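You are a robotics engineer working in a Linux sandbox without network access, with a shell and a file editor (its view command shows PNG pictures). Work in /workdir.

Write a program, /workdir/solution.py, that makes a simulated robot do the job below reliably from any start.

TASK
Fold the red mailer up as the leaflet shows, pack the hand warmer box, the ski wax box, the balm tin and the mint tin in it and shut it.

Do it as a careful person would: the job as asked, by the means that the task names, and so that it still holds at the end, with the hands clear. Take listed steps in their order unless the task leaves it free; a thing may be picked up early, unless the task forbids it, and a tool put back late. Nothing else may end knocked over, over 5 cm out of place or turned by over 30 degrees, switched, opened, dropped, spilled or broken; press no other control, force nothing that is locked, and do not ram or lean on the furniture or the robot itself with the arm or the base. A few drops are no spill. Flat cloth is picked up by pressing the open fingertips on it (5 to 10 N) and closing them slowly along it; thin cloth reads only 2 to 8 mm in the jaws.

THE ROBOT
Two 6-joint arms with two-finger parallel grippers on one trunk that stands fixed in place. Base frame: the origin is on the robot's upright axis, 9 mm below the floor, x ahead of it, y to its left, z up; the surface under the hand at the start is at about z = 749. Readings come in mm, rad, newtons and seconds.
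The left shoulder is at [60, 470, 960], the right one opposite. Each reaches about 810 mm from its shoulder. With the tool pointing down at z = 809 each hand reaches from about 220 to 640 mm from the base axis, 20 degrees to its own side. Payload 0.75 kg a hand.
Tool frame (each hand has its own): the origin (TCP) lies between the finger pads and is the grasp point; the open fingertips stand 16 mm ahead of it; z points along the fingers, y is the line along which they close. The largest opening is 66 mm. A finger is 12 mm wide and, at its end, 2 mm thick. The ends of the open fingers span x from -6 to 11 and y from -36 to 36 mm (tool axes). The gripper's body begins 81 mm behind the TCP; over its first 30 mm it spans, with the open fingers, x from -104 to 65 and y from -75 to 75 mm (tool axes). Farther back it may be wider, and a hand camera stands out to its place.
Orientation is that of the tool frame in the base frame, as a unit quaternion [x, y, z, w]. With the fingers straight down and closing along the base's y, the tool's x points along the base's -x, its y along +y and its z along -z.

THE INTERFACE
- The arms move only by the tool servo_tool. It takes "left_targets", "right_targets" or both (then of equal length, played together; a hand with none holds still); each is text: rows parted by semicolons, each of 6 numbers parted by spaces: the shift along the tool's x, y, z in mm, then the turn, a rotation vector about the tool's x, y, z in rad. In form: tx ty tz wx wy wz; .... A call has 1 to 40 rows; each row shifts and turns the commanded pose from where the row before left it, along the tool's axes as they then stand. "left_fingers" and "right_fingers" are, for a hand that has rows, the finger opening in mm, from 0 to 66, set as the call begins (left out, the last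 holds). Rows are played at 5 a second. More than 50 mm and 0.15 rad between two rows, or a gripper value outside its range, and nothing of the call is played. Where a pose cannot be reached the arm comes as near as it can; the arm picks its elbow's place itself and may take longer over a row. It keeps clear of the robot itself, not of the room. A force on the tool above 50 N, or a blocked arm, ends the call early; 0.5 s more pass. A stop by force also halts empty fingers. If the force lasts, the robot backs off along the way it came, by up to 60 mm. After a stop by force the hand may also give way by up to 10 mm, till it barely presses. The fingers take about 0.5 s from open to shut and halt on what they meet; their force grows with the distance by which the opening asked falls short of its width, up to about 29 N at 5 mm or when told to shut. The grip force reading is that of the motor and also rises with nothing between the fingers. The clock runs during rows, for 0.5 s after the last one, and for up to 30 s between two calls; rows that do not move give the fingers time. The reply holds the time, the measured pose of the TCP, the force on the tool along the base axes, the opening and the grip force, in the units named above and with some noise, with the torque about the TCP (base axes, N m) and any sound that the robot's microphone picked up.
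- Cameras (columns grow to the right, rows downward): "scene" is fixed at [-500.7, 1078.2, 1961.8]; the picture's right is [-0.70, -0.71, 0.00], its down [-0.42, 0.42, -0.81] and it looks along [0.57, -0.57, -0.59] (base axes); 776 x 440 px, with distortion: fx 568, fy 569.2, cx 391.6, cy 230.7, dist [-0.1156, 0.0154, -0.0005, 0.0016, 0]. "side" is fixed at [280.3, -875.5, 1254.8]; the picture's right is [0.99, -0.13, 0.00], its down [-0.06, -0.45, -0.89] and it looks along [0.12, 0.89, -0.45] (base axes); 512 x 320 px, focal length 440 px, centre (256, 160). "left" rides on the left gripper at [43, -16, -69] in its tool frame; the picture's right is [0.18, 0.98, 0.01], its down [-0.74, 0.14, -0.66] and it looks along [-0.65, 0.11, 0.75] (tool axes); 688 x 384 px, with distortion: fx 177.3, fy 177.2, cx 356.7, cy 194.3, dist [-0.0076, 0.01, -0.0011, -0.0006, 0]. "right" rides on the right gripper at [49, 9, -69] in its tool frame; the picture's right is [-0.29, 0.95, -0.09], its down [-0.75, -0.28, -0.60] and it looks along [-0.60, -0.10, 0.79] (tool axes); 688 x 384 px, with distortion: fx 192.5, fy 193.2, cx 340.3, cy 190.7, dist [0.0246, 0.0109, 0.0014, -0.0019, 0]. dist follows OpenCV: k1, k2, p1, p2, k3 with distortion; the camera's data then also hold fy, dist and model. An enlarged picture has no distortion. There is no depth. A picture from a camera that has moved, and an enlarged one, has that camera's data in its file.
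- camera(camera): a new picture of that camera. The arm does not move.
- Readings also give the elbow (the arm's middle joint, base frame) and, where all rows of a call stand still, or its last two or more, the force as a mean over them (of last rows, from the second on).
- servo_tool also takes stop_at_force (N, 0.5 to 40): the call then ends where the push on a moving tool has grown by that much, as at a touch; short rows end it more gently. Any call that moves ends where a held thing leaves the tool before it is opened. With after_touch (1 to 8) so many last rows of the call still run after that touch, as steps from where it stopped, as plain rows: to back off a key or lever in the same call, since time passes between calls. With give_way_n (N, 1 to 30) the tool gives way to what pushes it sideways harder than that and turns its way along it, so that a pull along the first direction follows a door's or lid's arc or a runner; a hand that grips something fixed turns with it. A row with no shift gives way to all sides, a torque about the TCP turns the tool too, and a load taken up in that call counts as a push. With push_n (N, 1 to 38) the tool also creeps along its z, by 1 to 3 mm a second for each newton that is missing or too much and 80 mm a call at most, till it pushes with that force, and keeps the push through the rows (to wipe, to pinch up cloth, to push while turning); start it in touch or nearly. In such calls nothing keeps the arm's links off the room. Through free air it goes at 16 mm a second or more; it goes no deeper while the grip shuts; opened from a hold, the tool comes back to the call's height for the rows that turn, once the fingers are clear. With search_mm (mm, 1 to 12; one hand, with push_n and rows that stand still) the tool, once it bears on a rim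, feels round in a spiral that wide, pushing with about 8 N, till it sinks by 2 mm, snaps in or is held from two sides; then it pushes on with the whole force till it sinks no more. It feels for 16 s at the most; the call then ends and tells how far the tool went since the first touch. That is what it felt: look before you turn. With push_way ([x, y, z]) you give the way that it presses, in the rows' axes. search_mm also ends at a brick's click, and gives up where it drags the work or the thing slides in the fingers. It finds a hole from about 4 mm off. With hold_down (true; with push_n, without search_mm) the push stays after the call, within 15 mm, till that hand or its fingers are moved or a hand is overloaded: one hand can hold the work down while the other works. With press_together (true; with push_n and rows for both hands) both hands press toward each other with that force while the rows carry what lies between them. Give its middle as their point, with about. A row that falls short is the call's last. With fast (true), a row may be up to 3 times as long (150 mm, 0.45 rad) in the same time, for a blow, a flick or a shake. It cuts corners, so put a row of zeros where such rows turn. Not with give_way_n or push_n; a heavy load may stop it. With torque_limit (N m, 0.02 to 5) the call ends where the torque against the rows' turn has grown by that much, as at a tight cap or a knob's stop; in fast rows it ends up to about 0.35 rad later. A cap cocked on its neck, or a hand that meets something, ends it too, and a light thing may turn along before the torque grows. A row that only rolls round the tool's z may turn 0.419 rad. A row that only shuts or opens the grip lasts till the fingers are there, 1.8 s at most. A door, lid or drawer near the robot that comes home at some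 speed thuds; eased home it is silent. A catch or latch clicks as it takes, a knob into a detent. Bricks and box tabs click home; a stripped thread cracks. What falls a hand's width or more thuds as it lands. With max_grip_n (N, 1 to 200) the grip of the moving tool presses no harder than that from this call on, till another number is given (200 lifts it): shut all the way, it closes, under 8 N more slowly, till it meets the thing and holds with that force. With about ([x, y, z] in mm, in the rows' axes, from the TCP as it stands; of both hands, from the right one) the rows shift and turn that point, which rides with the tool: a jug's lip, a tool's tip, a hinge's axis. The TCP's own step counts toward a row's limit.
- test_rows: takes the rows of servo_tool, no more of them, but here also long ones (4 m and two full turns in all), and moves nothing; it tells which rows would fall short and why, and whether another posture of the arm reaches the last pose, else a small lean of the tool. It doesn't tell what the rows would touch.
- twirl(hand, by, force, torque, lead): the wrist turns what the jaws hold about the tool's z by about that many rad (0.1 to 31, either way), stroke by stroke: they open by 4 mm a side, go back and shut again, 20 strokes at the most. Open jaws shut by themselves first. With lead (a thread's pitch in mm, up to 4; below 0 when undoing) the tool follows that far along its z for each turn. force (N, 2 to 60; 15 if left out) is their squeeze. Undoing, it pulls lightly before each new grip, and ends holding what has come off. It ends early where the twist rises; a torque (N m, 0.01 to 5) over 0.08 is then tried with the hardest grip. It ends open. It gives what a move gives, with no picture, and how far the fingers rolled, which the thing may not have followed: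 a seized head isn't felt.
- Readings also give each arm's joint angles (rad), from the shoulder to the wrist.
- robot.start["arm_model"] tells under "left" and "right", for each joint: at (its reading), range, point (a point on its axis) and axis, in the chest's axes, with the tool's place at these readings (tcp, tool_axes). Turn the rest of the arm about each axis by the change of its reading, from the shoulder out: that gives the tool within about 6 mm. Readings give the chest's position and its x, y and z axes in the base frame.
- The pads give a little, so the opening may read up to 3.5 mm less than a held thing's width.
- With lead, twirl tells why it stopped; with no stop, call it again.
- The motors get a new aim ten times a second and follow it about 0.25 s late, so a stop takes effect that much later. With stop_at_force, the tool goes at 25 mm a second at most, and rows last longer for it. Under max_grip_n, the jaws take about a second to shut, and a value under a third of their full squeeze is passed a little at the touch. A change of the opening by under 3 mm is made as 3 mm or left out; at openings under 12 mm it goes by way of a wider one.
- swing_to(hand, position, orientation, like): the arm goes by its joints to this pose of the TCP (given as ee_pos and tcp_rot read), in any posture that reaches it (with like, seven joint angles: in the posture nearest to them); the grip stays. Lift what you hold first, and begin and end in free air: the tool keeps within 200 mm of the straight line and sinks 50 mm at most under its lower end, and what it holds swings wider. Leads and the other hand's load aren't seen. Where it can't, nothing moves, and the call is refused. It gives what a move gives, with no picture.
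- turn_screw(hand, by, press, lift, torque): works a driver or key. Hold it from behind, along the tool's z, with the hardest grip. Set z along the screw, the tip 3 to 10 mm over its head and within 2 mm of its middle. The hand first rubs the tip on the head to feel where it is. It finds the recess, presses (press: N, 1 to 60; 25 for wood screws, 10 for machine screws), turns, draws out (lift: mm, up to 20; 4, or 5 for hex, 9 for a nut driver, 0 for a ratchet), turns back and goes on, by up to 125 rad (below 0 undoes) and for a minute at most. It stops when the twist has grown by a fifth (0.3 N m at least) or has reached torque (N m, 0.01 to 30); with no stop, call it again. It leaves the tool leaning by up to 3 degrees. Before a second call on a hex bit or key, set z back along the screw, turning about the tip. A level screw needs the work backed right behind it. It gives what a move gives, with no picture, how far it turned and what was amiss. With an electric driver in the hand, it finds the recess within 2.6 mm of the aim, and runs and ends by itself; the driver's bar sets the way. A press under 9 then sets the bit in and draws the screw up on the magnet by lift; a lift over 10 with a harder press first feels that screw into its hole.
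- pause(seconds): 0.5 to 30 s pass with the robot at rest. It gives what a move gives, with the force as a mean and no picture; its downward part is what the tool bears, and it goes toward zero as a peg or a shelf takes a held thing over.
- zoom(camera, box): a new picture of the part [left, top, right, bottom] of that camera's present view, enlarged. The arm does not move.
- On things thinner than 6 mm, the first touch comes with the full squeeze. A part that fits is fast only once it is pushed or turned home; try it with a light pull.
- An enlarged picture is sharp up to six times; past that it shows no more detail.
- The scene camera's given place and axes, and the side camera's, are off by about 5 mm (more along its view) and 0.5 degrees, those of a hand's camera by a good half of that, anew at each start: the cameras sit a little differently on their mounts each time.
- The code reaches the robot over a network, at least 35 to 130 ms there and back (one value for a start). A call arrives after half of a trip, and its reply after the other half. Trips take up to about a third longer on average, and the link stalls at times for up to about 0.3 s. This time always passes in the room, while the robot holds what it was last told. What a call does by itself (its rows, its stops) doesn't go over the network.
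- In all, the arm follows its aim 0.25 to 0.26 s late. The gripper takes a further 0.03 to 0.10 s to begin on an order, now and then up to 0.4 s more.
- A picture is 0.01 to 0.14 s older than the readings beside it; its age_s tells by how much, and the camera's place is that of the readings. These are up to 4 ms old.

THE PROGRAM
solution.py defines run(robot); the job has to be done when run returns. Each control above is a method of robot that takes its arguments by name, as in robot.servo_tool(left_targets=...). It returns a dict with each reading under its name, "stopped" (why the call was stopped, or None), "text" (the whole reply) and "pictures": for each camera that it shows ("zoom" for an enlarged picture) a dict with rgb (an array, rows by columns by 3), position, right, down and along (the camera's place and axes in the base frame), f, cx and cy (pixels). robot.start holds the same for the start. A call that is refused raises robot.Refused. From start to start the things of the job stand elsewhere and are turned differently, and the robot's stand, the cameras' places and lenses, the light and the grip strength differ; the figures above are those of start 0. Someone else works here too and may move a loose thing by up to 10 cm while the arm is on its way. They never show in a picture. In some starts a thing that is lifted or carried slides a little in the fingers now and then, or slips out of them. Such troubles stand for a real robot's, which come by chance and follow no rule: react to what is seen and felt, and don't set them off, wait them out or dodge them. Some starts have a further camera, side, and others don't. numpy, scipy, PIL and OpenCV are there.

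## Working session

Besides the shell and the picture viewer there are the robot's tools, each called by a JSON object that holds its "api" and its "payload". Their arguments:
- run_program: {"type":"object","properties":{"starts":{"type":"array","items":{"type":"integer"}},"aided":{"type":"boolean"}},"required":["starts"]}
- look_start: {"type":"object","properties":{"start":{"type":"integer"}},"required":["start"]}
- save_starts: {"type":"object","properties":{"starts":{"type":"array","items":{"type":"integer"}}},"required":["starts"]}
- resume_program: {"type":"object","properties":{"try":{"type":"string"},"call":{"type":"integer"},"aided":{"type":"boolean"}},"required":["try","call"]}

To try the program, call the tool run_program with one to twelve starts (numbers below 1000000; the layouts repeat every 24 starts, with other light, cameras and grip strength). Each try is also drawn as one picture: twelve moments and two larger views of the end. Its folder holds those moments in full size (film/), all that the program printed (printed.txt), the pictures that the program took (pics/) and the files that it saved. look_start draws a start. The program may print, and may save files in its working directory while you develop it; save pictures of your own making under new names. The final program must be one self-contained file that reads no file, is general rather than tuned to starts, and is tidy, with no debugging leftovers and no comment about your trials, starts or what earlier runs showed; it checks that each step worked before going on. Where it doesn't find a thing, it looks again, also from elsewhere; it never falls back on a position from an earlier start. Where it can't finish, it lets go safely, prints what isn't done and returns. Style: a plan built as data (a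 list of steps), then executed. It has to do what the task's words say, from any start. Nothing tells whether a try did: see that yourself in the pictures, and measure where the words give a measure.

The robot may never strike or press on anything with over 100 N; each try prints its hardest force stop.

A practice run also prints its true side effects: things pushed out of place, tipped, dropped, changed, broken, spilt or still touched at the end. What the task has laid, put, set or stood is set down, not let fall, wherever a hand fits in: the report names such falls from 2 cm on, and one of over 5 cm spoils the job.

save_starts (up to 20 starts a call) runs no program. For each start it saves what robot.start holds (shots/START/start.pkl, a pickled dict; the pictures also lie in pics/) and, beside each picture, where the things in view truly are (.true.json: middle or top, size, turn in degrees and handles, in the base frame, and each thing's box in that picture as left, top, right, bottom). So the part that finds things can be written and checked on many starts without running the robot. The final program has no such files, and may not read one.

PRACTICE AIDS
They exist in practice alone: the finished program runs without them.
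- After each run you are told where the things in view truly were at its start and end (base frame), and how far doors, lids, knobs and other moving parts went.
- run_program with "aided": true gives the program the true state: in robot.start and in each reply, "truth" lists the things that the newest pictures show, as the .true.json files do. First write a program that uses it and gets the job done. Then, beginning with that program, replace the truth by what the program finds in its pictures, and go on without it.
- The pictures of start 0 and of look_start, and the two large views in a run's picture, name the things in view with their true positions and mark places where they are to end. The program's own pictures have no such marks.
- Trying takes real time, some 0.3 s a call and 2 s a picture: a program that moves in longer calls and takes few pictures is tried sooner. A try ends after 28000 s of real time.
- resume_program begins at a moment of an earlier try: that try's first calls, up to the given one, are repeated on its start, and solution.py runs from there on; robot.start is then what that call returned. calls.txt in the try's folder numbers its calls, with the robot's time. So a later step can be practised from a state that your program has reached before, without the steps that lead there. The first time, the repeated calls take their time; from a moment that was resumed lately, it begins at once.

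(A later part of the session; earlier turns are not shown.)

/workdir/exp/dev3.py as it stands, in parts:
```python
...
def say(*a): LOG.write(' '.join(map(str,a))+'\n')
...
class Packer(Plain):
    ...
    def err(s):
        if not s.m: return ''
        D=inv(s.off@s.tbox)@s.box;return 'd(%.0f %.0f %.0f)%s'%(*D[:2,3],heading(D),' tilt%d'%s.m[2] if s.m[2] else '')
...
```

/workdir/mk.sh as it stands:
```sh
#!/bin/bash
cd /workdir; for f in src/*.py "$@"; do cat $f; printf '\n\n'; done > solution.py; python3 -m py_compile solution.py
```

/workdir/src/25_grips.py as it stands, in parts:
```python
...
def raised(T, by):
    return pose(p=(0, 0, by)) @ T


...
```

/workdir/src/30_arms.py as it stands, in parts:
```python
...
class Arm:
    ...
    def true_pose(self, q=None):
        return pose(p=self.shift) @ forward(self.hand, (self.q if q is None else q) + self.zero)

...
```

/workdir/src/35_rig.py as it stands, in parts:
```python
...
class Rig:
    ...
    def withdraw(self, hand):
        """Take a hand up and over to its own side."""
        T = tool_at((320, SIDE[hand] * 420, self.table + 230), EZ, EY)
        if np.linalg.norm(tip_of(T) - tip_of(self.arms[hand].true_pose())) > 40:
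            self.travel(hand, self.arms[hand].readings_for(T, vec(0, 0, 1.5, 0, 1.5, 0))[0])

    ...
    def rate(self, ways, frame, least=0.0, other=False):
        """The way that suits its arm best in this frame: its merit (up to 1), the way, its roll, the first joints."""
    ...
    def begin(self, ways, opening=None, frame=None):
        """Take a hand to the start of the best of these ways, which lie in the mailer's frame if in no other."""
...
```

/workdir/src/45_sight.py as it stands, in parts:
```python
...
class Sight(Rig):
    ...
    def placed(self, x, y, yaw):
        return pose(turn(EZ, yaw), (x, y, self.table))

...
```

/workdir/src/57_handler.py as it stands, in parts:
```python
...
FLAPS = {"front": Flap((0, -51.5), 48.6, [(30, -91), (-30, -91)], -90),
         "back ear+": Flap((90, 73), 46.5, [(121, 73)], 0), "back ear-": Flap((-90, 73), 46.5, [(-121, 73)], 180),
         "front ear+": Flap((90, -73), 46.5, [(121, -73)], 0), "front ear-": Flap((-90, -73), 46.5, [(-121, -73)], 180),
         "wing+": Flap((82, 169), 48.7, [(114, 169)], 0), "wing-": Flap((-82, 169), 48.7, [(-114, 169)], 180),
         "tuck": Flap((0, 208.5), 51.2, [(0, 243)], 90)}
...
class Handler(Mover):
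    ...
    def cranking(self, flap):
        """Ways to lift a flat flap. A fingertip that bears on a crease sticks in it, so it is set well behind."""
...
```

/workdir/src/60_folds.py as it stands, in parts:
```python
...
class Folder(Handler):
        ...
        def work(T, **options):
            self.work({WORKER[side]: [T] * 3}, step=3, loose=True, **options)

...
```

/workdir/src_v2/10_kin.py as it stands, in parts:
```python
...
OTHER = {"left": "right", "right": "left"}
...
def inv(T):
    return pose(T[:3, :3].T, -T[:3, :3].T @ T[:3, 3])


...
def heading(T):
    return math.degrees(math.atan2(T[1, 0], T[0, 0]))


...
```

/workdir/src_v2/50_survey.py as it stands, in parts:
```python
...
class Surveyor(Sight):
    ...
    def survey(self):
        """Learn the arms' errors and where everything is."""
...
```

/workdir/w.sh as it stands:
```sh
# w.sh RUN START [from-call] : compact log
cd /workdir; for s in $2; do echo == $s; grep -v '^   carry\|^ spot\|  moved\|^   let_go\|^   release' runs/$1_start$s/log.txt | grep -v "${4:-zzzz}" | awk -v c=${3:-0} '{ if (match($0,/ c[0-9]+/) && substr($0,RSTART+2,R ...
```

```bash
cd /workdir && cat src/40_views.py src/45_sight.py
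```

```text
# ---------------------------------------------------------------- pictures

def tone(value):
    """Pixel values on a scale on which light and shade leave the differences between the channels alone."""
    return np.log((value + 15) / (330 - value))


def panel_rims(step=4.0):
    """Points along the rims of all panels: the number of the panel, the point and the way along the rim."""
    rims = [(k, (*(a + (b - a) * (i + 0.5) / n), CARD / 2), (*unit(b - a), 0))
            for k, (_, _, _, outline) in enumerate(PANELS.values()) for a, b in zip(outline, np.roll(outline, -1, 0))
            for n in [round(np.linalg.norm(b - a) / step)] for i in range(n)]
    return [np.array(column) for column in zip(*rims)]


RIM_PANEL, RIM_POINT, RIM_WAY = panel_rims()
CORNER_PANEL = np.concatenate([[k] * len(panel[3]) for k, panel in enumerate(PANELS.values())])
CORNER_POINT = np.array([(x, y, CARD / 2) for panel in PANELS.values() for x, y in panel[3]])
CORNER_RANGE = [np.flatnonzero(CORNER_PANEL == k) for k in range(len(PANELS))]


def carried(poses, points):
    """Each point moved by a pose of its own."""
    return np.einsum("nij,nj->ni", poses[:, :3, :3], points) + poses[:, :3, 3]


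class View:
    """A picture without its distortion. Points given to it are in the frame of its camera."""

    def __init__(self, picture, arm=None):
        self.focal = vec(picture["f"], picture.get("fy", picture["f"]))
        self.centre = vec(picture["cx"], picture["cy"]) - 0.5
        lens = np.array([(self.focal[0], 0, self.centre[0]), (0, self.focal[1], self.centre[1]), (0, 0, 1)])
        bend = np.array(picture.get("dist", np.zeros(5)), float)
        rgb = np.ascontiguousarray(picture["rgb"], np.float32)
        self.rgb = cv2.GaussianBlur(cv2.undistort(rgb, lens, bend), (0, 0), 0.6)
        self.clear = (cv2.undistort(np.ones(rgb.shape[:2], np.float32), lens, bend) > 0.99).astype(np.uint8)
        self.redness = tone(self.rgb[..., 0]) - tone(self.rgb[..., 1])
        self.plain = None            # the tones of the bare table
        u, _, v = np.linalg.svd(np.array([picture["right"], picture["down"], picture["along"]], float).T)
        self.given = pose(u @ v, picture["position"])
        if arm:
            self.hand, self.q = arm.hand, arm.q
            self.mount = inv(forward(arm.hand, arm.q)) @ self.given

    def judge(self, table, card):
        """From the redness of the table and of the card: how much each pixel speaks for card (1) or against (-1)."""
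        red, green = self.rgb[..., 0], self.rgb[..., 1]
        evidence = np.clip((self.redness - 0.55 * table - 0.45 * card) / (0.2 * (card - table)), -1, 1)
        lit = np.where(evidence > 0, red - 15, green - 8) / 20
        self.evidence = (evidence * np.clip(lit, 0, 1) * self.clear).astype(np.float32)
        self.coarse = cv2.resize(self.evidence, None, fx=0.5, fy=0.5, interpolation=cv2.INTER_AREA)
        self.excess = np.maximum(red + 15 - 345 / (1 + np.exp(-tone(green) - table)), 0).astype(np.float32)

    def pixels(self, points):
        return points[..., :2] / np.maximum(points[..., 2:], 1) * self.focal + self.centre

    def sample(self, image, pixels):
        shape = pixels.shape[:-1]
        pixels = np.clip(pixels, -9, 9999).astype(np.float32).reshape(len(pixels), -1, 2)
        return cv2.remap(image, pixels, None, cv2.INTER_LINEAR).reshape(shape + image.shape[2:])

    def hide(self, corners, margin=4):
        """Mark what a convex body covers."""
        front, rear = corners[corners[:, 2] > 4], corners[corners[:, 2] <= 4]
        if len(front):
            a, b = front[:, None], rear[None]
            cuts = (a + (b - a) * (a[..., 2:] - 4) / (a[..., 2:] - b[..., 2:])).reshape(-1, 3)
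            hull = cv2.convexHull(np.clip(self.pixels(np.vstack([front, cuts])), -2e4, 2e4).astype(np.int32))
            cv2.fillPoly(self.clear, [hull], 0)
            cv2.polylines(self.clear, [hull], True, 0, 2 * margin)

    def silhouette(self, poses, scale=1.0):
        """Where the panels at these poses fill the picture."""
        mask = np.zeros([round(n * scale) for n in self.clear.shape], np.uint8)
        pixels = (self.pixels(carried(poses[CORNER_PANEL], CORNER_POINT)) + 0.5) * scale - 0.5
        pixels = np.clip(pixels * 16, -1e5, 1e5).astype(np.int32)
        for corners in CORNER_RANGE:
            cv2.fillConvexPoly(mask, pixels[corners], 1, shift=4)
        return mask

    def contour(self, poses):
        """The rim points that stand out against the background: panel, point, pixel and outward way in the picture."""
        facing = -np.sign(np.einsum("ni,ni->n", poses[:, :3, 2], poses[:, :3, 3]))
        points, poses_of = RIM_POINT + np.outer(facing[RIM_PANEL], EZ * CARD / 2), poses[RIM_PANEL]
        local = carried(poses_of, points)
        pixels = self.pixels(local)
        way = self.pixels(carried(poses_of, points + RIM_WAY)) - pixels
        outward = way[:, ::-1] * (-1, 1) * (facing[RIM_PANEL] / (np.linalg.norm(way, axis=1) + 1e-9))[:, None]
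        beyond = 2 + 3 * self.focal[0] / np.maximum(local[:, 2:], 1)
        probes = pixels[:, None] + outward[:, None] * (beyond * (0, 0, 1) + (-2.5, 2.5, 0))[..., None]
        keep = ((self.sample(self.silhouette(poses), probes) == (1, 0, 0)).all(1)
                & self.sample(self.clear, probes).all(1) & (local[:, 2] > 30))
        return RIM_PANEL[keep], points[keep], pixels[keep], outward[keep]

    def edges(self, pixels, outward, reach):
        """How far outward of each pixel the red ends, within reach; nan where it does not."""
        steps = np.arange(-reach - 2, reach + 2.1, 0.5)
        lines = pixels[:, None] + outward[:, None] * steps[:, None]
        excess, evidence = self.sample(self.excess, lines), self.sample(self.evidence, lines)
        fall = excess[:, 2:-4] - excess[:, 4:-2]
        before, fall, after = fall[:, :-2], fall[:, 1:-1], fall[:, 2:]
        is_edge = (evidence[:, :-8] > 0.3) & (evidence[:, 8:] < -0.3) & (fall >= before) & (fall > after)
        merit = is_edge * fall / (1 + (steps[4:-4] / reach) ** 2)
        best = np.arange(len(pixels)), merit.argmax(1)
        peak = (after - before)[best] / (4 * (2 * fall - before - after)[best] + 1e-9)
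        return np.where(merit[best] > 1.5, steps[4:-4][best[1]] + peak, np.nan)
# ---------------------------------------------------------------- finding the mailer and the arms' errors
# All unknowns stand in one vector (mm and degrees): the mailer's x, y and turn, the table's height, the creases,
# and for each arm its joints' zeros, its shoulder's place and its camera's seat.

PLACE, TABLE, FOLDS = slice(0, 3), 3, slice(4, 20)
ERRORS = {"left": slice(20, 35), "right": slice(35, 50)}
ERROR_SPREAD = vec(2, 0.6, 0.6, 3, 3, 3, 2, 2.5, 2, 3.5, 3.5, 4.5, 0.3, 0.3, 0.3)
WOBBLE = vec(0.35, 0.35, 0.35, 0.001, 0.001, 0.001)       # of a hand's camera from picture to picture, mm and rad
PLATFORM = block((-200, 170), (-650, 650), (770, 835))
LABEL = block((-60, 60), (125, 195), (0,))


@functools.lru_cache(maxsize=64)
def stacked_panel_poses(angles):
    return np.array(list(panel_poses(dict(zip(CREASES, angles))).values()))


def blank_cover(points, margin=2):
    """Which 2-D points of the mailer frame the flat blank covers."""
    return np.max([inside_by(panel[3], points) for panel in PANELS.values()], 0) > -margin


class Sight(Rig):
    """Looks at the mailer with the hands' cameras and fits its outline."""

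    def __init__(self, robot):
        super().__init__(robot)
        self.errors = np.zeros(30)
        self.redness = {}            # for each hand's camera: of the table and of the card
        self.latest = {hand: View(robot.start["pictures"][hand], self.arms[hand]) for hand in HANDS}
        self.seen = None             # the unknowns as they were last made out
        self.lost = False            # whether the last look failed
        self.screens = []            # corners of things that may hide the mailer

    def placed(self, x, y, yaw):
        return pose(turn(EZ, yaw), (x, y, self.table))

    def unknowns(self):
        return np.r_[self.box[:2, 3], heading(self.box), self.table, [self.folds[c] for c in CREASES], self.errors]

    def adopt(self, x):
        self.table, self.errors = x[TABLE], x[20:].copy()
        self.box, self.folds = self.placed(*x[PLACE]), dict(zip(CREASES, x[FOLDS]))
        for hand, arm in self.arms.items():
            arm.zero, arm.shift = np.radians(x[ERRORS[hand]][:6]), x[ERRORS[hand]][6:9]

    def camera(self, view, x=None):
        e = (self.unknowns() if x is None else x)[ERRORS[view.hand]]
        return (pose(p=e[6:9]) @ forward(view.hand, view.q + np.radians(e[:6])) @ view.mount
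                @ pose(rot(np.radians(e[12:])), e[9:12]))

    def seen_poses(self, view, x, camera=None):
        """The panels' poses in the frame of the camera."""
        camera = self.camera(view, x) if camera is None else camera
        return inv(camera) @ pose(turn(EZ, x[2]), x[[0, 1, TABLE]]) @ stacked_panel_poses(tuple(x[FOLDS]))

    def find_blank(self, pictures):
        """The rough place of the flat blank: where its shape best matches the red in all pictures, seen from above."""
        cell = 8.0
        ground = np.dstack(np.mgrid[-150:1050:cell, -750:750:cell])
        patch = np.dstack(np.mgrid[-320:321:cell, -320:321:cell])
        maps = []
        for name, picture in pictures.items():
            view = View(picture)
            pixels = view.pixels(apply(inv(view.given), np.dstack([ground, ground[..., 0] * 0 + self.table])))
            redness, lit = view.sample(view.redness, pixels), view.sample(view.rgb, pixels)[..., 0] > 70
            if lit.sum() > 200:
                level = (np.percentile(redness[lit], 40) + max(1.1, np.percentile(redness[lit], 98))) / 2
                maps.append((np.clip((redness - level) * 5, -1, 1) * lit, 9 if name in HANDS else 3))
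        best = (0, None)
        for yaw in range(-180, 180, 4):
            shape = blank_cover(patch @ turn(EZ, yaw)[:2, :2]).astype(np.float32)
            score = sum(cv2.GaussianBlur(cv2.dilate(cv2.filter2D(m.astype(np.float32), -1, shape),
                                                    np.ones((slack, slack))), (0, 0), 1) for m, slack in maps)
            at = np.unravel_index(np.argmax(score), ground.shape[:2])
            best = max(best, (np.max(score) / shape.sum(), (*ground[at], yaw)), key=lambda found: found[0])
        if best[0] < 0.3:
            raise Trouble("the flat mailer is not in sight")
        self.box = self.placed(*best[1])

    def screen(self, view, margin=4):
        """Mark in a view what the robot and other things cover."""
        inward, other = inv(self.camera(view)), self.arms[OTHER[view.hand]]
        arm = self.arms[view.hand]
        for corners in hand_hulls(arm.width)[:3]:
            view.hide(apply(inward @ arm.true_pose(view.q), corners), margin)
        joints = [T[:3, 3] for T in links(other.hand, other.q + other.zero)]
        cube = block(*[(-38, 38)] * 3)
        bodies = [apply(other.true_pose(), corners) for corners in hand_hulls(other.width)] + self.screens + [PLATFORM]
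        bodies += [np.vstack([cube + joints[a], cube + joints[b]]) for a, b in ((1, 2), (2, 4))]
        lid = self.box @ panel_poses(self.folds)["lid"]
        if inv(inward @ lid)[2, 3] < 0:
            bodies.append(apply(lid, LABEL))
        for corners in bodies:
            view.hide(apply(inward, corners))

    def photograph(self, hand, margin=4):
        view = self.latest[hand] = View(self.robot.camera(camera=hand)["pictures"][hand], self.arms[hand])
        self.screen(view, margin)
        if hand in self.redness:
            view.judge(*self.redness[hand])
        return view

    def outlooks(self, hand, target, count, gap, distances=(220, 430), slant=62):
        """Views toward a point that this hand can reach, as yet without a picture."""
        arm, points, found = self.arms[hand], np.vstack([self.card_points()[::3], self.things]), []
        for _ in range(100 * count):
            tilt, around, roll, up = self.random.uniform((0, 0, 0, 8), (slant, 360, 360, 34))
            R = turn(EZ, around) @ turn(EY, 180 - tilt) @ turn(EZ, roll)
            T = pose(R, target - R[:, 2] * self.random.uniform(*distances)) @ pose(turn(EY, up))
            room, q = arm.postures([T @ pose(p=-self.latest[hand].mount[:3, 3])])[self.random.integers(2)]
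            if room > 8 and self.clearance(hand, q, 66, points) > gap:
                view = copy.copy(self.latest[hand])
                view.q, view.clear = q, np.ones_like(view.clear)
                self.screen(view)
                found.append(view)
                if len(found) == count:
                    break
        return found

    def visit(self, hand, outlooks, worth, margin=4):
        """Take a picture from the outlook that is worth the most."""
        arm = self.arms[hand]
        for view in sorted(outlooks, key=lambda view: 0.12 * np.abs(view.q - arm.q).sum() - worth(view))[:4]:
            try:
                self.travel(hand, view.q)
            except NoWay:
                continue
            self.take(self.robot.pause(seconds=0.5))
            return self.photograph(hand, margin)
        raise NoWay("the %s hand finds no place to look from" % hand)

    def equations(self, view, x, free, reach=None):
        """Normal equations for the free unknowns from the edges in one view (with no reach: those to be expected),
        and how many edge points agree with x and how many were looked for."""
        camera = self.camera(view, x)
        poses = self.seen_poses(view, x, camera)
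        panel, points, pixels, outward = view.contour(poses)
        if len(pixels) < 5:
            return np.zeros((len(free), len(free))), np.zeros(len(free)), 0, 0
        local = carried(poses[panel], points)
        moved = [carried(self.seen_poses(view, x + 0.01 * (np.arange(len(x)) == k), camera if k < 20 else None)[panel],
                         points) for k in free]
        moved += [apply(pose(rot(e[3:]), e[:3]), local) for e in np.diag(WOBBLE * 0.01)]
        slopes = ((view.pixels(np.array(moved)) - pixels) * outward).sum(-1).T * 100
        slopes = np.c_[slopes, np.full(len(slopes), 0.3)]
        offset = view.edges(pixels, outward, reach) if reach else np.zeros(len(pixels))
        grain = 0.6 + 0.6 * view.focal[0] / local[:, 2]
        weight = np.nan_to_num(1 / (1 + (offset / (0.3 * (reach or 1))) ** 2)) / (grain + 0.1 * (reach or 2)) ** 2
        H, b = (slopes.T * weight) @ slopes, (slopes.T * weight) @ np.nan_to_num(offset)
        n = len(free)
        share = H[:n, n:] @ np.linalg.inv(H[n:, n:] + np.eye(7))
        sides = view.sample(view.evidence, pixels[:, None] + outward[:, None] * [[-2], [2]]) if reach else 0
        wrong = (sides * vec(-1, 1) > 0.5).any(-1)
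        return H[:n, :n] - share @ H[n:, :n], b[:n] - share @ b[n:], (np.abs(offset) < 1.5 * grain).sum(), wrong.sum()

    def fit(self, views, x, expected, spread, reaches=(6, 4, 3, 2, 2)):
        """Fit the unknowns to the edges: the unknowns, how well the free ones are known, and the share of the
        outline that agrees."""
        free, x = np.flatnonzero(spread), x.copy()
        for reach in reaches:
            H, b, right, wrong = map(sum, zip(*(self.equations(view, x, free, reach) for view in views)))
            trust = 1 / (spread[free] ** 2 + 0.3 * (x - expected)[free] ** 2)
            H = H + np.diag(trust)
            x[free] += np.linalg.solve(H, b - trust * (x - expected)[free])
        return x, H, right / (right + wrong + 5)

    def search(self, views, x, expected, spread, rounds):
        """A random search for the unknowns that make the silhouettes cover the most red: their score and they."""
        free = np.flatnonzero(spread)
        odds = np.sqrt(spread[free]) / np.sqrt(spread[free]).sum()
        cameras = [self.camera(view, x) for view in views]
        areas = [(2 * np.linalg.norm(C[:3, 3] - self.box[:3, 3]) / v.focal[0]) ** 2 for v, C in zip(views, cameras)]

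        def score(y):
            covered = sum(area * np.vdot(view.coarse, view.silhouette(
                self.seen_poses(view, y, camera if free[-1] < 20 else None), 0.5).astype(np.float32))
                for view, camera, area in zip(views, cameras, areas))
            return covered - 120 * np.log1p(((y - expected)[free] / spread[free]) ** 2).sum()

        best = score(x)
        for _ in range(rounds):
            y, picks = x.copy(), self.random.choice(free, self.random.integers(1, 4), p=odds)
            y[picks] += self.random.normal(size=len(picks)) * spread[picks] * 10 ** self.random.uniform(-1.2, 0.5)
            if picks[0] in CHILD and self.random.uniform() < 0.4:
                y[CHILD[picks[0]]] -= (y - x)[picks[0]] * self.random.uniform(0.5, 2)
            y[FOLDS] = np.clip(y[FOLDS], -25, 155)
            merit = score(y)
            if merit > best:
                best, x = merit, y
        return best, x

    def gain(self, view, x, free, known):
        return np.linalg.slogdet(known + self.equations(view, x, free)[0])[1]

    def learn_colours(self, views, x, slack):
        """Measure the redness of the table and of the card, slack pixels to either side of the expected outline."""
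        table, card = [], []
        for view in views:
            mask = view.silhouette(self.seen_poses(view, x))
            depth = cv2.distanceTransform(mask, cv2.DIST_L2, 3) - cv2.distanceTransform(1 - mask, cv2.DIST_L2, 3)
            usable = (view.clear > 0) & (view.rgb[..., 0] > 55)
            card += list(view.redness[usable & (depth > slack / 2)])
            table += list(view.redness[usable & (depth < -slack) & (depth > -slack - 25)])
        if min(len(card), len(table)) < 100 or np.percentile(card, 60) < np.median(table) + 0.25:
            raise Trouble("the mailer is not where it was first seen")
        self.redness[views[0].hand] = np.median(table), np.percentile(card, 60)
        for view in views:
            view.judge(*self.redness[view.hand])

    def calibrate(self, count=11):
        """Find the arms' errors, the table's height and the blank's place from pictures of the blank from all round."""
        expected, views, hands = self.unknowns(), [], sorted(HANDS, key=lambda hand: -SIDE[hand] * self.box[1, 3])
        x, spread = expected.copy(), np.r_[20, 20, 3, 8, np.zeros(46)]
        for hand in hands:
            self.withdraw(OTHER[hand])
            spread[ERRORS[hand]] = ERROR_SPREAD
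            free, own = np.flatnonzero(spread), []
            known = np.diag(spread[free] ** -2.0) + sum(self.equations(view, x, free)[0] for view in views)
            rough = np.r_[spread[:3] * (not views), np.zeros(47)]
            rough[ERRORS[hand]][[0, 3, 4, 5]] = 3
            for k in range(count):
                outlooks = self.outlooks(hand, apply(self.box, (0, 60, 0)), 25, 90 if k < 2 else 40)
                own.append(self.visit(hand, outlooks, lambda view: self.gain(view, x, free, known), 12))
                self.learn_colours(own, x, 5 if k else 25)
                if k < 3:
                    x = self.search(own, x, expected, rough, 700)[1]
                x, known, agreed = self.fit(views[::3] + own, x, expected, spread, (12, 8, 5, 3, 2)[3 * (k > 4):])
                self.adopt(x)
            views += own
        x, known, agreed = self.fit(views, x, expected, spread, (4, 2, 2))
        if agreed < 0.8:
            raise Trouble("the pictures of the flat mailer do not agree")
        self.adopt(x)
        self.seen = x
        return views

    def glance(self, hand):
        """Check from where a hand is that the mailer still lies as it did."""
        self.take(self.robot.pause(seconds=0.5))
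        view = self.photograph(hand)
        inside = cv2.erode(view.silhouette(self.seen_poses(view, self.unknowns())), np.ones((11, 11))) * view.clear > 0
        self.missing = (view.evidence[inside] < -0.5).sum() / (inside.sum() + 500)
        if self.missing > 0.3:
            raise Trouble("the mailer has been moved")

    def look(self, first, *changed):
        """Find where the mailer lies and how it is folded now. first: the hand that looks first; changed:
        the creases that were worked on."""
        expected, self.lost = self.unknowns(), True
        spread = np.r_[12, 12, 6, 0, [15 if c in changed else 4 if abs(self.folds[c]) > 4 else 1 for c in CREASES],
                       np.zeros(30)]
        free, x, views = np.flatnonzero(spread), expected, []
        known = np.diag(spread[free] ** -2.0)
        for k in range(7):
            hand = (first, OTHER[first])[k // 2 % 2]
            self.withdraw(OTHER[hand])
            self.grip(hand, 66)
            outlooks = self.outlooks(hand, self.card_points().mean(0), 20, 45 + 10 * k, (240 + 20 * k, 430))
            views.append(self.visit(hand, outlooks, lambda view: self.gain(view, x, free, known)))
            starts = [x, self.seen] + [expected + (self.seen - expected) * self.random.uniform()
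                                       + self.random.normal(size=50) * spread * (1 + k * (np.arange(50) < 3))
                                       for _ in range(5 * (k > 1))]
            x = max((self.search(views, start, expected, spread, 800) for start in starts), key=lambda a: a[0])[1]
            x, known, agreed = self.fit(views, x, expected, spread)
            doubt = np.sqrt(np.diag(np.linalg.inv(known)))[:3]
            if agreed > 0.8:
                self.adopt(x)
                if k > 0 and doubt.max() < 0.5 + 0.1 * k and agreed > 0.95 - 0.025 * k:
                    self.seen, self.lost = x, False
                    return
        raise Trouble("the mailer's shape cannot be made out")


CHILD = {4 + CREASES.index(PANELS[name][0]): 4 + k for k, name in reversed(list(enumerate(CREASES)))
         if PANELS[name][0] != "floor"}
```

```bash
cd /workdir && grep -n "def crank" -A32 src_v2/60_folds.py | head -80; grep -n "def crank" -A30 exp/ops.py; ./w.sh 057 "14" | grep -v glance | head -50
```

```text
74:    def crank(self, flap, places, length, top=50):
75-        """Lift a flat flap off the table: one fingertip pins the card at the crease, the other draws the edge up."""
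76-        opening, push = min(66, length + 10), (0, 0, -12)
77-        around = card(self.folds, *[c for c, T in panel_poses(self.folds).items() if T[2, 2] > 0.98], flap)
78-        way = self.begin(self.alone([
79-            Way(hand, [crank_pose(flap, at, angle, opening, height) for angle, height in ((-2.2, 25), (-2.2, 0), (top, 0))],
80-                opening, [around] * 3, bears=(*at, 0), note=at) for at in places for hand in HANDS]))
81-        hand, (above, down, _) = way.hand, way.poses
82-        self.work({hand: [raised(down, 8)]})
83-        self.work({hand: [down]}, step=3)
84-        self.work({hand: [down]}, push=push)
85-        self.work({hand: [down] * 3}, push=push, opening=0, max_grip_n=9)
86-        width = self.arms[hand].width
87-        if abs(width - length - 2) > 8:
88-            raise Trouble("the fingertip missed the edge of the " + flap)
89-        self.folds[flap] = sprung(top)
90-        self.work({hand: [crank_pose(flap, way.note, angle, width) for angle in np.linspace(5, top, 8)]}, push=push)
91-        self.work({hand: [crank_pose(flap, way.note, top, width)] * 3}, opening=66)
92-        self.work({hand: [crank_pose(flap, way.note, top, width, 10), crank_pose(flap, way.note, 20, width, 45)]})
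93-        self.look(hand, flap)
94-
95-    def flatten_front(self):
96-        """Press the front wall down over the floor, so that it springs back no farther than upright."""
97-        def behind(angle, up=46):
98-            lean = np.interp(angle, (40, 100), (50, 15))
99-            at = outside_point({"front": angle}, "front", (0, -51.5 - up), 5.6 * abs(math.sin(math.radians(angle + lean))))
100-            return tool_at(at, turn(EX, lean) @ EZ, EX)
101-
102-        now = self.folds["front"]
103-        poses = [behind(angle, np.interp(angle, (now, 105), (54, 46))) for angle in np.linspace(now, 135, 8)]
104-        poses = [pose(p=(0, -30, 0)) @ poses[0]] + poses
105-        push, hold = Way("right", poses, 40, rolls=ROLLS[:1]), self.pressing(-1, 180)
106-        self.arrange([push], [hold])
1:def crank(s,hands,hinge,d,Lp,top=42,press=12):
2-    d=vec(*d,0);hinge=vec(*hinge,0);w=min(66,Lp+10);s.look()
3-    def T(face,a,h,w):
4-        t=math.radians(a);back=d*math.sin(t)+EZ*math.cos(t);across=d*math.cos(t)-EZ*math.sin(t)
5-        return s.box@tool_at(hinge+d*3+EZ*(CARD+h+2*max(0,math.sin(t)))-across*w/2,back,across*face)
6-    (h,_,face),q=s.choose([(h,[T(f,-2.2,25,w),T(f,-2.2,0,w),T(f,top,0,w)],f) for h in hands for f in (1,-1)])
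7-    P=(0,0,-press)
8-    s.travel(h,q,w);s.move({h:[T(face,-2.2,8,w)]});s.move({h:[T(face,-2.2,0,w)]},step=3)
9-    s.move({h:[T(face,-2.2,0,w)]},push=P)
10-    s.move({h:[T(face,-2.2,0,w)]*3},push=P,opening=0,max_grip_n=9);s.show('shut',h)
11-    w=s.arms[h].width
12-    s.move({h:[T(face,a,0,w) for a in np.linspace(5,top,7)]},push=P);s.show('top',h)
13-    s.move({h:[T(face,top,0,w)]*3},opening=66)
14-    s.move({h:[T(face,top,10,w),T(face,20,45,w)]});s.show('up',h)
15-def stages(folds,keys,step=8):
16-    out=[{**folds,**keys[0]}]
17-    for k in keys[1:]:
18-        a=out[-1];n=max(1,math.ceil(max(abs(v-a[c]) for c,v in k.items())/step))
19-        out+=[{**a,**{c:a[c]+(v-a[c])*(i+1)/n for c,v in k.items()}} for i in range(n)]
20-    return out
21-def pinch(s,hands,panel,at,toward,keys,back,low=None,faces=(1,-1),to=None,out=40,w=24,then=None):
22-    "keys: list of fold dicts; back: folds at release; low: (at, angle) for a low approach"
23-    s.look();F=stages(s.folds,keys);G=stages(F[-1],[{},back]);A=s.box;B=A if to is None else to
24-    def way(face):
25-        T=pinch_pose(s.folds,panel,at,toward,face)
26-        if low: U=pinch_pose(F[0],panel,at,toward,face);T=pose(p=tip_of(pinch_pose(s.folds,panel,low,toward,face))-tip_of(U))@U
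27-        P=[A@backed(T,out),A@T]+[blend(A,B,i/(len(F)-1))@pinch_pose(f,panel,at,toward,face) for i,f in enumerate(F)]+[B@pinch_pose(f,panel,at,toward,face) for f in G]
28-        return P+[backed(P[-1],out)]
29-    (h,P,face),q=s.choose([(h,way(f),f) for h in hands for f in faces],6,None if to is not None else [s.card_points(f,[panel]) for f in [s.folds]*2+F+G+G[-1:]]);s.say(panel,h,face,np.degrees(q),round(s.merit,2))
30-    s.face=face;s.travel(h,q,w);s.move({h:P[1:2]},step=8);s.show('at',h)
31-    s.move({h:P[2:3]*3},opening=0,max_grip_n=200);s.show('shut',h)
== 14
# cal [3.4 0.1 0.6]
 shift c172 r e[0.6 0.4 0.2] w63.7 d(0 0 0) 
 shift c173 r e[-0.5 1. 2. ] w63.7 d(1 -2 0) 
 shift c174 r e[-0.8 -1.2 1.1] w63.7 d(-68 -22 5) 
 shift c175 r e[-0.1 0.3 0.7] w63.7 d(4 0 -7) 
# shift c183 t289 v38:2 cpu1 (372 -65 -98) d(0 0 0) 
 crank c186 r e[2.1 -1.6 -2. ] w63.7 d(0 0 0) 
 crank c187 r e[0.6 -0.8 2.2] w63.5 d(1 -1 0) 
 crank c188 r e[-0.3 -0.1 1.4] w63.5 d(2 -2 0) 
 crank c189 r e[-0.1 0.5 1.4] w58.7 d(3 0 0) 
 crank c190 r e[1.6 0.5 -5.9] w41.4 d(2 0 0) F=17
 crank c191 r e[-1.9 -1.4 3.5] w65.1 d(6 -6 0) F=17
 crank c192 r e[-1. 0.7 1.3] w66.0 d(5 -6 0) F=17
# crank c200 t320 v40:2 cpu1 (378 -61 -98) d(1 0 0) F=17
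 shift c204 l e[-0.4 -0.5 -2. ] w63.7 d(1 0 0) F=17
 shift c205 l e[0.2 0.1 0.1] w63.7 d(1 0 0) F=17
 shift c206 l e[0.5 -1.9 0. ] w63.7 d(122 -60 -13) F=17
 shift c207 l e[-0.3 -0.2 -1.8] w63.7 d(-7 7 31) F=17
# shift c215 t356 v42:2 cpu1 (427 67 -85) d(1 1 0) 
 shift c217 l e[-0.1 0.3 -0.8] w63.7 d(1 1 0) F=17
 shift c218 l e[0.2 -0. 0.6] w63.7 d(0 0 -1) F=17
 shift c219 l e[-2.4 2. 0.4] w63.7 d(-91 -26 18) F=17
 shift c220 l e[-0.1 -1.8 -1.8] w63.7 d(5 0 -4) F=17
# shift c228 t384 v44:2 cpu1 (430 -29 -103) d(1 0 -1) 
 shift c232 r e[0.8 -1.9 -2.7] w66.0 d(1 0 -1) F=17
 shift c233 r e[-1.1 -1.2 1.7] w66.0 d(2 -2 -1) F=17
 shift c234 r e[-1.6 -1.3 1.8] w66.0 d(-60 -22 3) F=17
 shift c235 r e[-0.1 -1.4 -1. ] w66.0 d(8 5 -15) F=17
# shift c243 t410 v46:2 cpu1 (433 -94 -107) d(2 0 0) 
 shift c246 r e[1.4 -0.3 -0.9] w66.0 d(2 0 0) F=17
 shift c247 r e[0. -0.6 1.1] w65.8 d(3 -1 0) F=17
 shift c248 r e[-1.8 0.4 2.5] w65.8 d(8 -4 6) F=17
 shift c249 r e[-0.1 0.8 0.8] w66.0 d(3 -3 -9) F=17
# shift c258 t433 v48:2 cpu1 (438 -89 -113) d(1 -1 0) 
 pinch c261 r e[2.4 0.2 -1.5] w26.0 d(1 -1 0) F=17
 pinch c262 r e[-2. 0.6 2.2] w2.3 d(5 -4 0) tilt2 F=44
 lead_on c263 r e[-2.2 1. 1.3] w2.3 d(5 -4 0) F=81
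# raise_front c273 t463 v50:2 cpu1 (443 -89 -112) d(2 -1 -1) F=64
 shift c276 r e[-0.2 -0.3 -0.7] w66.0 d(2 -1 -1) F=63
 shift c277 r e[-0.9 0.1 1.4] w66.0 d(2 -2 -1) F=63
 shift c278 r e[-0.3 1.2 1.4] w66.0 d(54 -30 -14) F=63
 shift c279 r e[-0.4 0.3 -1.9] w66.0 d(-2 0 3) F=63
# shift c302 t512 v52:5 cpu9 (478 -42 -99) d(1 1 0) 
 press c306 l e[0.1 -2.1 -0.5] w49.9 d(1 1 0) F=63
 press c307 l e[-0. -0.4 0.7] w49.9 d(0 -1 0) F=63
 press c308 l e[0.3 -0.4 0.8] w49.9 d(0 0 0) F=63
 flatten_front c311 r e[-0.9 -4.6 -1.2] w39.8 d(-4 -33 -10) F=97
 flatten_front c312 r e[-1.9 -3.2 -1.1] w39.8 d(-6 -46 -14) F=91
 flatten_front c313 r e[2. -6.2 -16. ] w39.8 d(-7 -48 -14) F=90
```

```bash
cd /workdir && ./w.sh 058 "8" | head -30; ./w.sh 058 "3" | head -40;  ./w.sh 057 "8" | grep -A1 crank | head -40; ./w.sh 057 "14" 330 | grep -A1 crank | head -40
```

```text
== 8
# cal [-0.9 -0.8 -1. ]
 glance v37 0.00
 crank c161 l e[0. 0.4 0.4] w65.9 d(0 0 0) 
 crank c162 l e[-0.7 -0.7 2.2] w65.9 d(2 0 1) 
 crank c163 l e[-0.6 -1.1 0.5] w65.9 d(3 -1 1) 
 crank c164 l e[-0.3 0.4 0.6] w59.3 d(4 2 0) 
 crank c165 l e[-0.7 -1.5 -0.3] w51.5 d(3 3 0) 
 crank c166 l e[-2.5 0.2 1.7] w65.9 d(4 -1 0) 
 crank c167 l e[-0.6 0.1 -1.8] w65.9 d(4 0 0) 
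# crank c175 t260 v38:2 cpu1 (421 42 154) d(-1 0 0) F=0
 glance v40 0.00
 crank c179 l e[-1.4 1.1 0.2] w65.9 d(-1 0 0) 
 crank c180 l e[-1.9 -0.5 1.4] w65.9 d(1 -1 0) 
 crank c181 l e[-2.1 -0.4 1.2] w65.9 d(2 0 0) 
 crank c182 l e[-1.9 -0.1 1.2] w60.1 d(2 2 0) 
 crank c183 l e[-0. -1.5 -0.4] w51.1 d(0 3 0) 
 crank c184 l e[-1. -0.6 1.5] w65.9 d(0 0 0) 
 crank c185 l e[0.3 -0.5 -0.9] w65.9 d(-1 0 0) 
# crank c193 t291 v41:2 cpu1 (421 42 154) d(-1 0 0) F=1
 glance v43 0.00
 crank c197 l e[-0.6 -0.8 0. ] w65.9 d(-1 0 0) 
 crank c198 l e[-2.3 -1. 1.9] w65.9 d(2 0 0) 
 crank c199 l e[-2.4 -0.7 1.4] w65.9 d(2 0 0) 
 crank c200 l e[-2.5 -0.1 1.5] w59.7 d(3 3 0) 
 crank c201 l e[-0.7 -2.1 -0.2] w50.3 d(0 4 0) 
 crank c202 l e[-2.1 0.2 1.8] w65.9 d(2 0 0) 
 crank c203 l e[-0.9 -0.6 -1.4] w65.9 d(2 -1 0) 
# crank c211 t325 v44:2 cpu1 (422 40 154) d(0 0 0) F=0
 glance v46 0.00
== 3
# cal [-1.8 -1.5 0.8]
 glance v38 0.00
 crank c171 r e[-0.4 0.3 -1. ] w65.9 d(0 0 0) 
 crank c172 r e[-0.9 0. -0.7] w65.9 d(0 0 0) 
 crank c173 r e[-0.4 -0.1 -1.2] w65.9 d(0 0 0) 
 crank c174 r e[-0.3 0.1 -1.2] w65.5 d(0 0 0) 
 crank c175 r e[3.1 0.3 -5.3] w49.5 d(0 0 0) 
 crank c176 r e[-0.2 0.4 0. ] w65.5 d(0 0 0) 
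 crank c177 r e[0.6 -0.2 0.4] w65.5 d(0 0 0) 
# crank c185 t300 v39:2 cpu1 (482 -10 97) d(-1 0 0) be-=-1
 glance v41 0.00
 crank c189 r e[1. 0.2 -0.2] w65.5 d(-1 0 0) 
 crank c190 r e[-0.5 -0.1 -0.6] w65.5 d(-1 0 0) 
 crank c191 r e[-0.4 -0.2 -0.8] w65.5 d(-1 0 0) 
 crank c192 r e[-0.4 -0.1 -0.9] w64.7 d(-1 0 1) 
 crank c193 r e[3.2 0.3 -4.4] w50.3 d(-1 0 1) 
 crank c194 r e[0.3 0.2 -0. ] w65.5 d(-1 0 1) 
 crank c195 r e[0.7 0.1 -0.3] w65.5 d(-1 0 1) 
# crank c203 t340 v42:2 cpu1 (482 -10 97) d(-1 0 1) be-=-1
 glance v44 0.00
 crank c207 r e[1.3 0.4 -0.5] w65.5 d(-1 0 1) 
 crank c208 r e[0.4 0.4 0.1] w65.5 d(-1 0 1) 
 crank c209 r e[-0.3 0.7 -1.2] w65.5 d(-1 0 1) 
 crank c210 r e[-0.3 0.8 -1.2] w65.1 d(0 0 1) 
 crank c211 r e[3.4 0.9 -4.3] w51.5 d(0 0 1) 
 crank c212 r e[0.5 0.4 0. ] w65.9 d(0 0 1) 
 crank c213 r e[0.4 0.3 1. ] w65.9 d(0 0 1) 
# crank c221 t370 v45:2 cpu1 (482 -10 97) d(0 0 1) be-=-0
 glance v47 0.00
 crank c225 r e[0. 0.9 -1.6] w65.9 d(0 0 1) 
 crank c226 r e[-1. 1.2 -0.8] w65.9 d(0 0 1) 
 crank c227 r e[-1. 0.5 -1.2] w65.5 d(0 0 1) 
 crank c228 r e[-0.9 0.7 -1.2] w65.5 d(0 0 1) 
 crank c229 r e[2.5 1. -4.4] w50.7 d(0 0 1) 
 crank c230 r e[0.2 0.3 0.9] w65.5 d(0 0 1) 
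 crank c231 r e[0.4 0.3 -0.7] w65.5 d(0 0 1) 
# crank c239 t400 v48:2 cpu1 (482 -10 96) d(0 0 1) be-=0
 glance v50 0.00
 crank c243 r e[0.9 -0. -0.3] w65.5 d(0 0 1) 
 crank c235 r e[-0.6 0.7 -1. ] w65.5 d(0 1 0) 
 crank c236 r e[-1. 0.4 1.7] w65.5 d(1 1 0) 
 crank c237 r e[-1.4 -0.1 0.9] w65.5 d(1 2 0) 
 crank c238 r e[-1.3 0.5 0.9] w61.2 d(1 2 0) 
 crank c239 r e[6.1 3.4 -12.7] w25.4 d(-5 9 -1) 
 crank c240 r e[2.7 -3. 1.8] w64.7 d(-2 3 -1) 
 crank c241 r e[0.3 0.5 -0.9] w65.5 d(0 4 -1) tilt32 
# crank c272 t436 v54:7 cpu17 (386 -63 -152) d(132 -195 115) tilt2 F=22/0 o-=-1/7
## While trying to fold the front wall up: the mailer's shape cannot be made out.
## at [('raise_front', 1498), ('crank', 1470), ('look', 1892), ('look', 1002)] c272
# recover c305 t504 v61:7 cpu16 (386 -63 -152) d(132 -195 115) tilt2 F=22/0 o-=-1/7
 crank c347 l e[0.2 -1.4 -1.4] w64.9 d(0 -1 -1) F=63
 crank c348 l e[0.3 -1.6 0.1] w64.6 d(0 -1 -1) F=63
 crank c349 l e[0.5 -1.2 0.2] w64.6 d(0 -1 -1) F=63
 crank c350 l e[1.7 -1.3 0.2] w59.1 d(1 -1 -1) F=63
 crank c351 l e[-0.2 -0.8 -1.7] w52.4 d(-2 -2 -1) F=63 i-=47
 crank c352 l e[-1.8 0.6 1.9] w64.9 d(-4 -4 -1) F=63 t-=-5 i-=19
 crank c353 l e[0.2 -0. 0.3] w66.0 d(-8 1 0) F=63 i-=19
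# crank c362 t617 v61:2 cpu1 (388 3 -93) d(0 0 0) i-=19
 crank c365 r e[1. -1.5 -0.5] w66.0 d(0 0 0) F=63
 crank c366 r e[0.2 -0.5 1.1] w66.0 d(2 -1 0) F=63
 crank c367 r e[-0.3 -0.4 1.1] w65.5 d(2 -1 0) F=63
 crank c368 r e[-2.5 -0.6 1.2] w57.0 d(0 -1 0) F=63
 crank c369 r e[0. 0.6 0. ] w52.7 d(1 -3 0) F=63 i+=48
 crank c370 r e[0.8 2.2 3.8] w64.4 d(4 -3 0) F=63 t+=-4 i+=20
 crank c371 r e[0.5 0. -0.6] w65.5 d(8 -1 0) F=62 i+=19
# crank c385 t659 v63:3 cpu3 (389 11 -93) d(0 0 0) i+=19
 shift c388 r e[1.6 0.4 -1. ] w65.5 d(0 0 0) F=62
--
 crank c409 r e[-0. -1. -0.3] w56.6 d(1 -1 -1) F=62 i+=19
 crank c410 r e[-0.2 -0.6 1.2] w56.6 d(1 -1 -1) F=62 i+=19
 crank c411 r e[-0.5 -0.9 1.2] w56.4 d(1 -1 -1) F=62 i+=19
 crank c412 r e[-1.4 -1.7 0.4] w49.9 d(-1 -2 -1) F=62 i+=19
 crank c413 r e[0.2 -0.6 -0.6] w43.9 d(1 -1 -1) F=62 i+=19 be+=53
 crank c414 r e[1.3 2.1 6.6] w64.4 d(5 -3 -1) F=62 i+=19 be+=23
 crank c415 r e[-1.4 0. -1.4] w66.0 d(1 -1 -1) tilt30 F=62 o+=2 i+=20 be+=23
 TEXT ['the right forearm leant on something, up to 11 N']
--
# crank c446 t779 v69:7 cpu16 (342 -127 -100) d(397 12 124) tilt8 lid=-0/-18 be+=22/18
## While trying to fold the back wall up: the mailer's shape cannot be made out.
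## at [('raise_back', 1513), ('crank', 1470), ('look', 1892), ('look', 1002)] c446
# recover c479 t849 v76:7 cpu16 (342 -127 -100) d(397 12 124) tilt8 lid=-0/-18
```

```bash
cd /workdir
cat > /tmp/o.py <<'E'
def trial(p,way,dip,press,grip,top,d=9):
    hand,(flap,stance),push=way.hand,way.note,(0,0,-press)
    arm,least=p.arms[hand],FLAPS[flap].length+4
    p.box=p.placed(*(p.off@p.tbox)[:2,3],heading(p.off@p.tbox))
    def dipnow():
        R=(inv(p.box)@arm.true_pose()@p.rolls[hand])[:3,:3];return -math.degrees(math.asin(R[2,1]))
    down=stance(dip,66)
    p.work({hand:[raised(down,8)]});p.work({hand:[down]},step=3);p.work({hand:[down]},push=push)
    a0=dipnow()
    p.work({hand:[down]*5},push=push,opening=least,max_grip_n=grip);w=arm.width;a1=dipnow()
    p.work({hand:[stance(s*top,w-4*(s*top/40)**2) for s in np.linspace(0,1,1+round(top/5))[1:]]},push=push)
    w2=arm.width;f=p.tfolds[flap]
    p.work({hand:[stance(top,66)]*3},opening=66)
    p.work({hand:[stance(top,66,10),stance(top/2,66,25+top/2)]})
    say('T %s %s dip %.1f/%.1f/%.1f push %d grip %d top %d: w %.1f %.1f  fold %.0f rest %.0f %s'%(flap,hand[0],dip,a0,a1,press,grip,top,w-FLAPS[flap].length,w2-FLAPS[flap].length,f,p.tfolds[flap],p.err()))
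def plain_run(robot):
    p=Packer(robot);p.survey();n=0
    for flap in FLAPS:
        p.box=p.placed(*(p.off@p.tbox)[:2,3],heading(p.off@p.tbox))
        way=p.rate([w for k,w in enumerate(p.cranking(flap)) if k%3==0],p.box,0.3)[1]
        if not way: continue
        p.withdraw(OTHER[way.hand]);p.begin([way])
        if n<2:
            for dip,press,grip in [(-2.8,22,13),(-2.2,22,13),(-1.6,22,13),(-1.0,22,13),(-0.4,22,13),(-1.6,22,9),(-1.6,12,9),(-1.6,30,18),(-1.6,22,25)]:
                trial(p,way,dip,press,grip,8)
        trial(p,way,-1.6,22,13,40);p.folds[flap]=p.tfolds[flap]
        n+=1
        if n==4: break
E
./mk.sh exp/dev3.py /tmp/o.py
```

```text
(no output)
```

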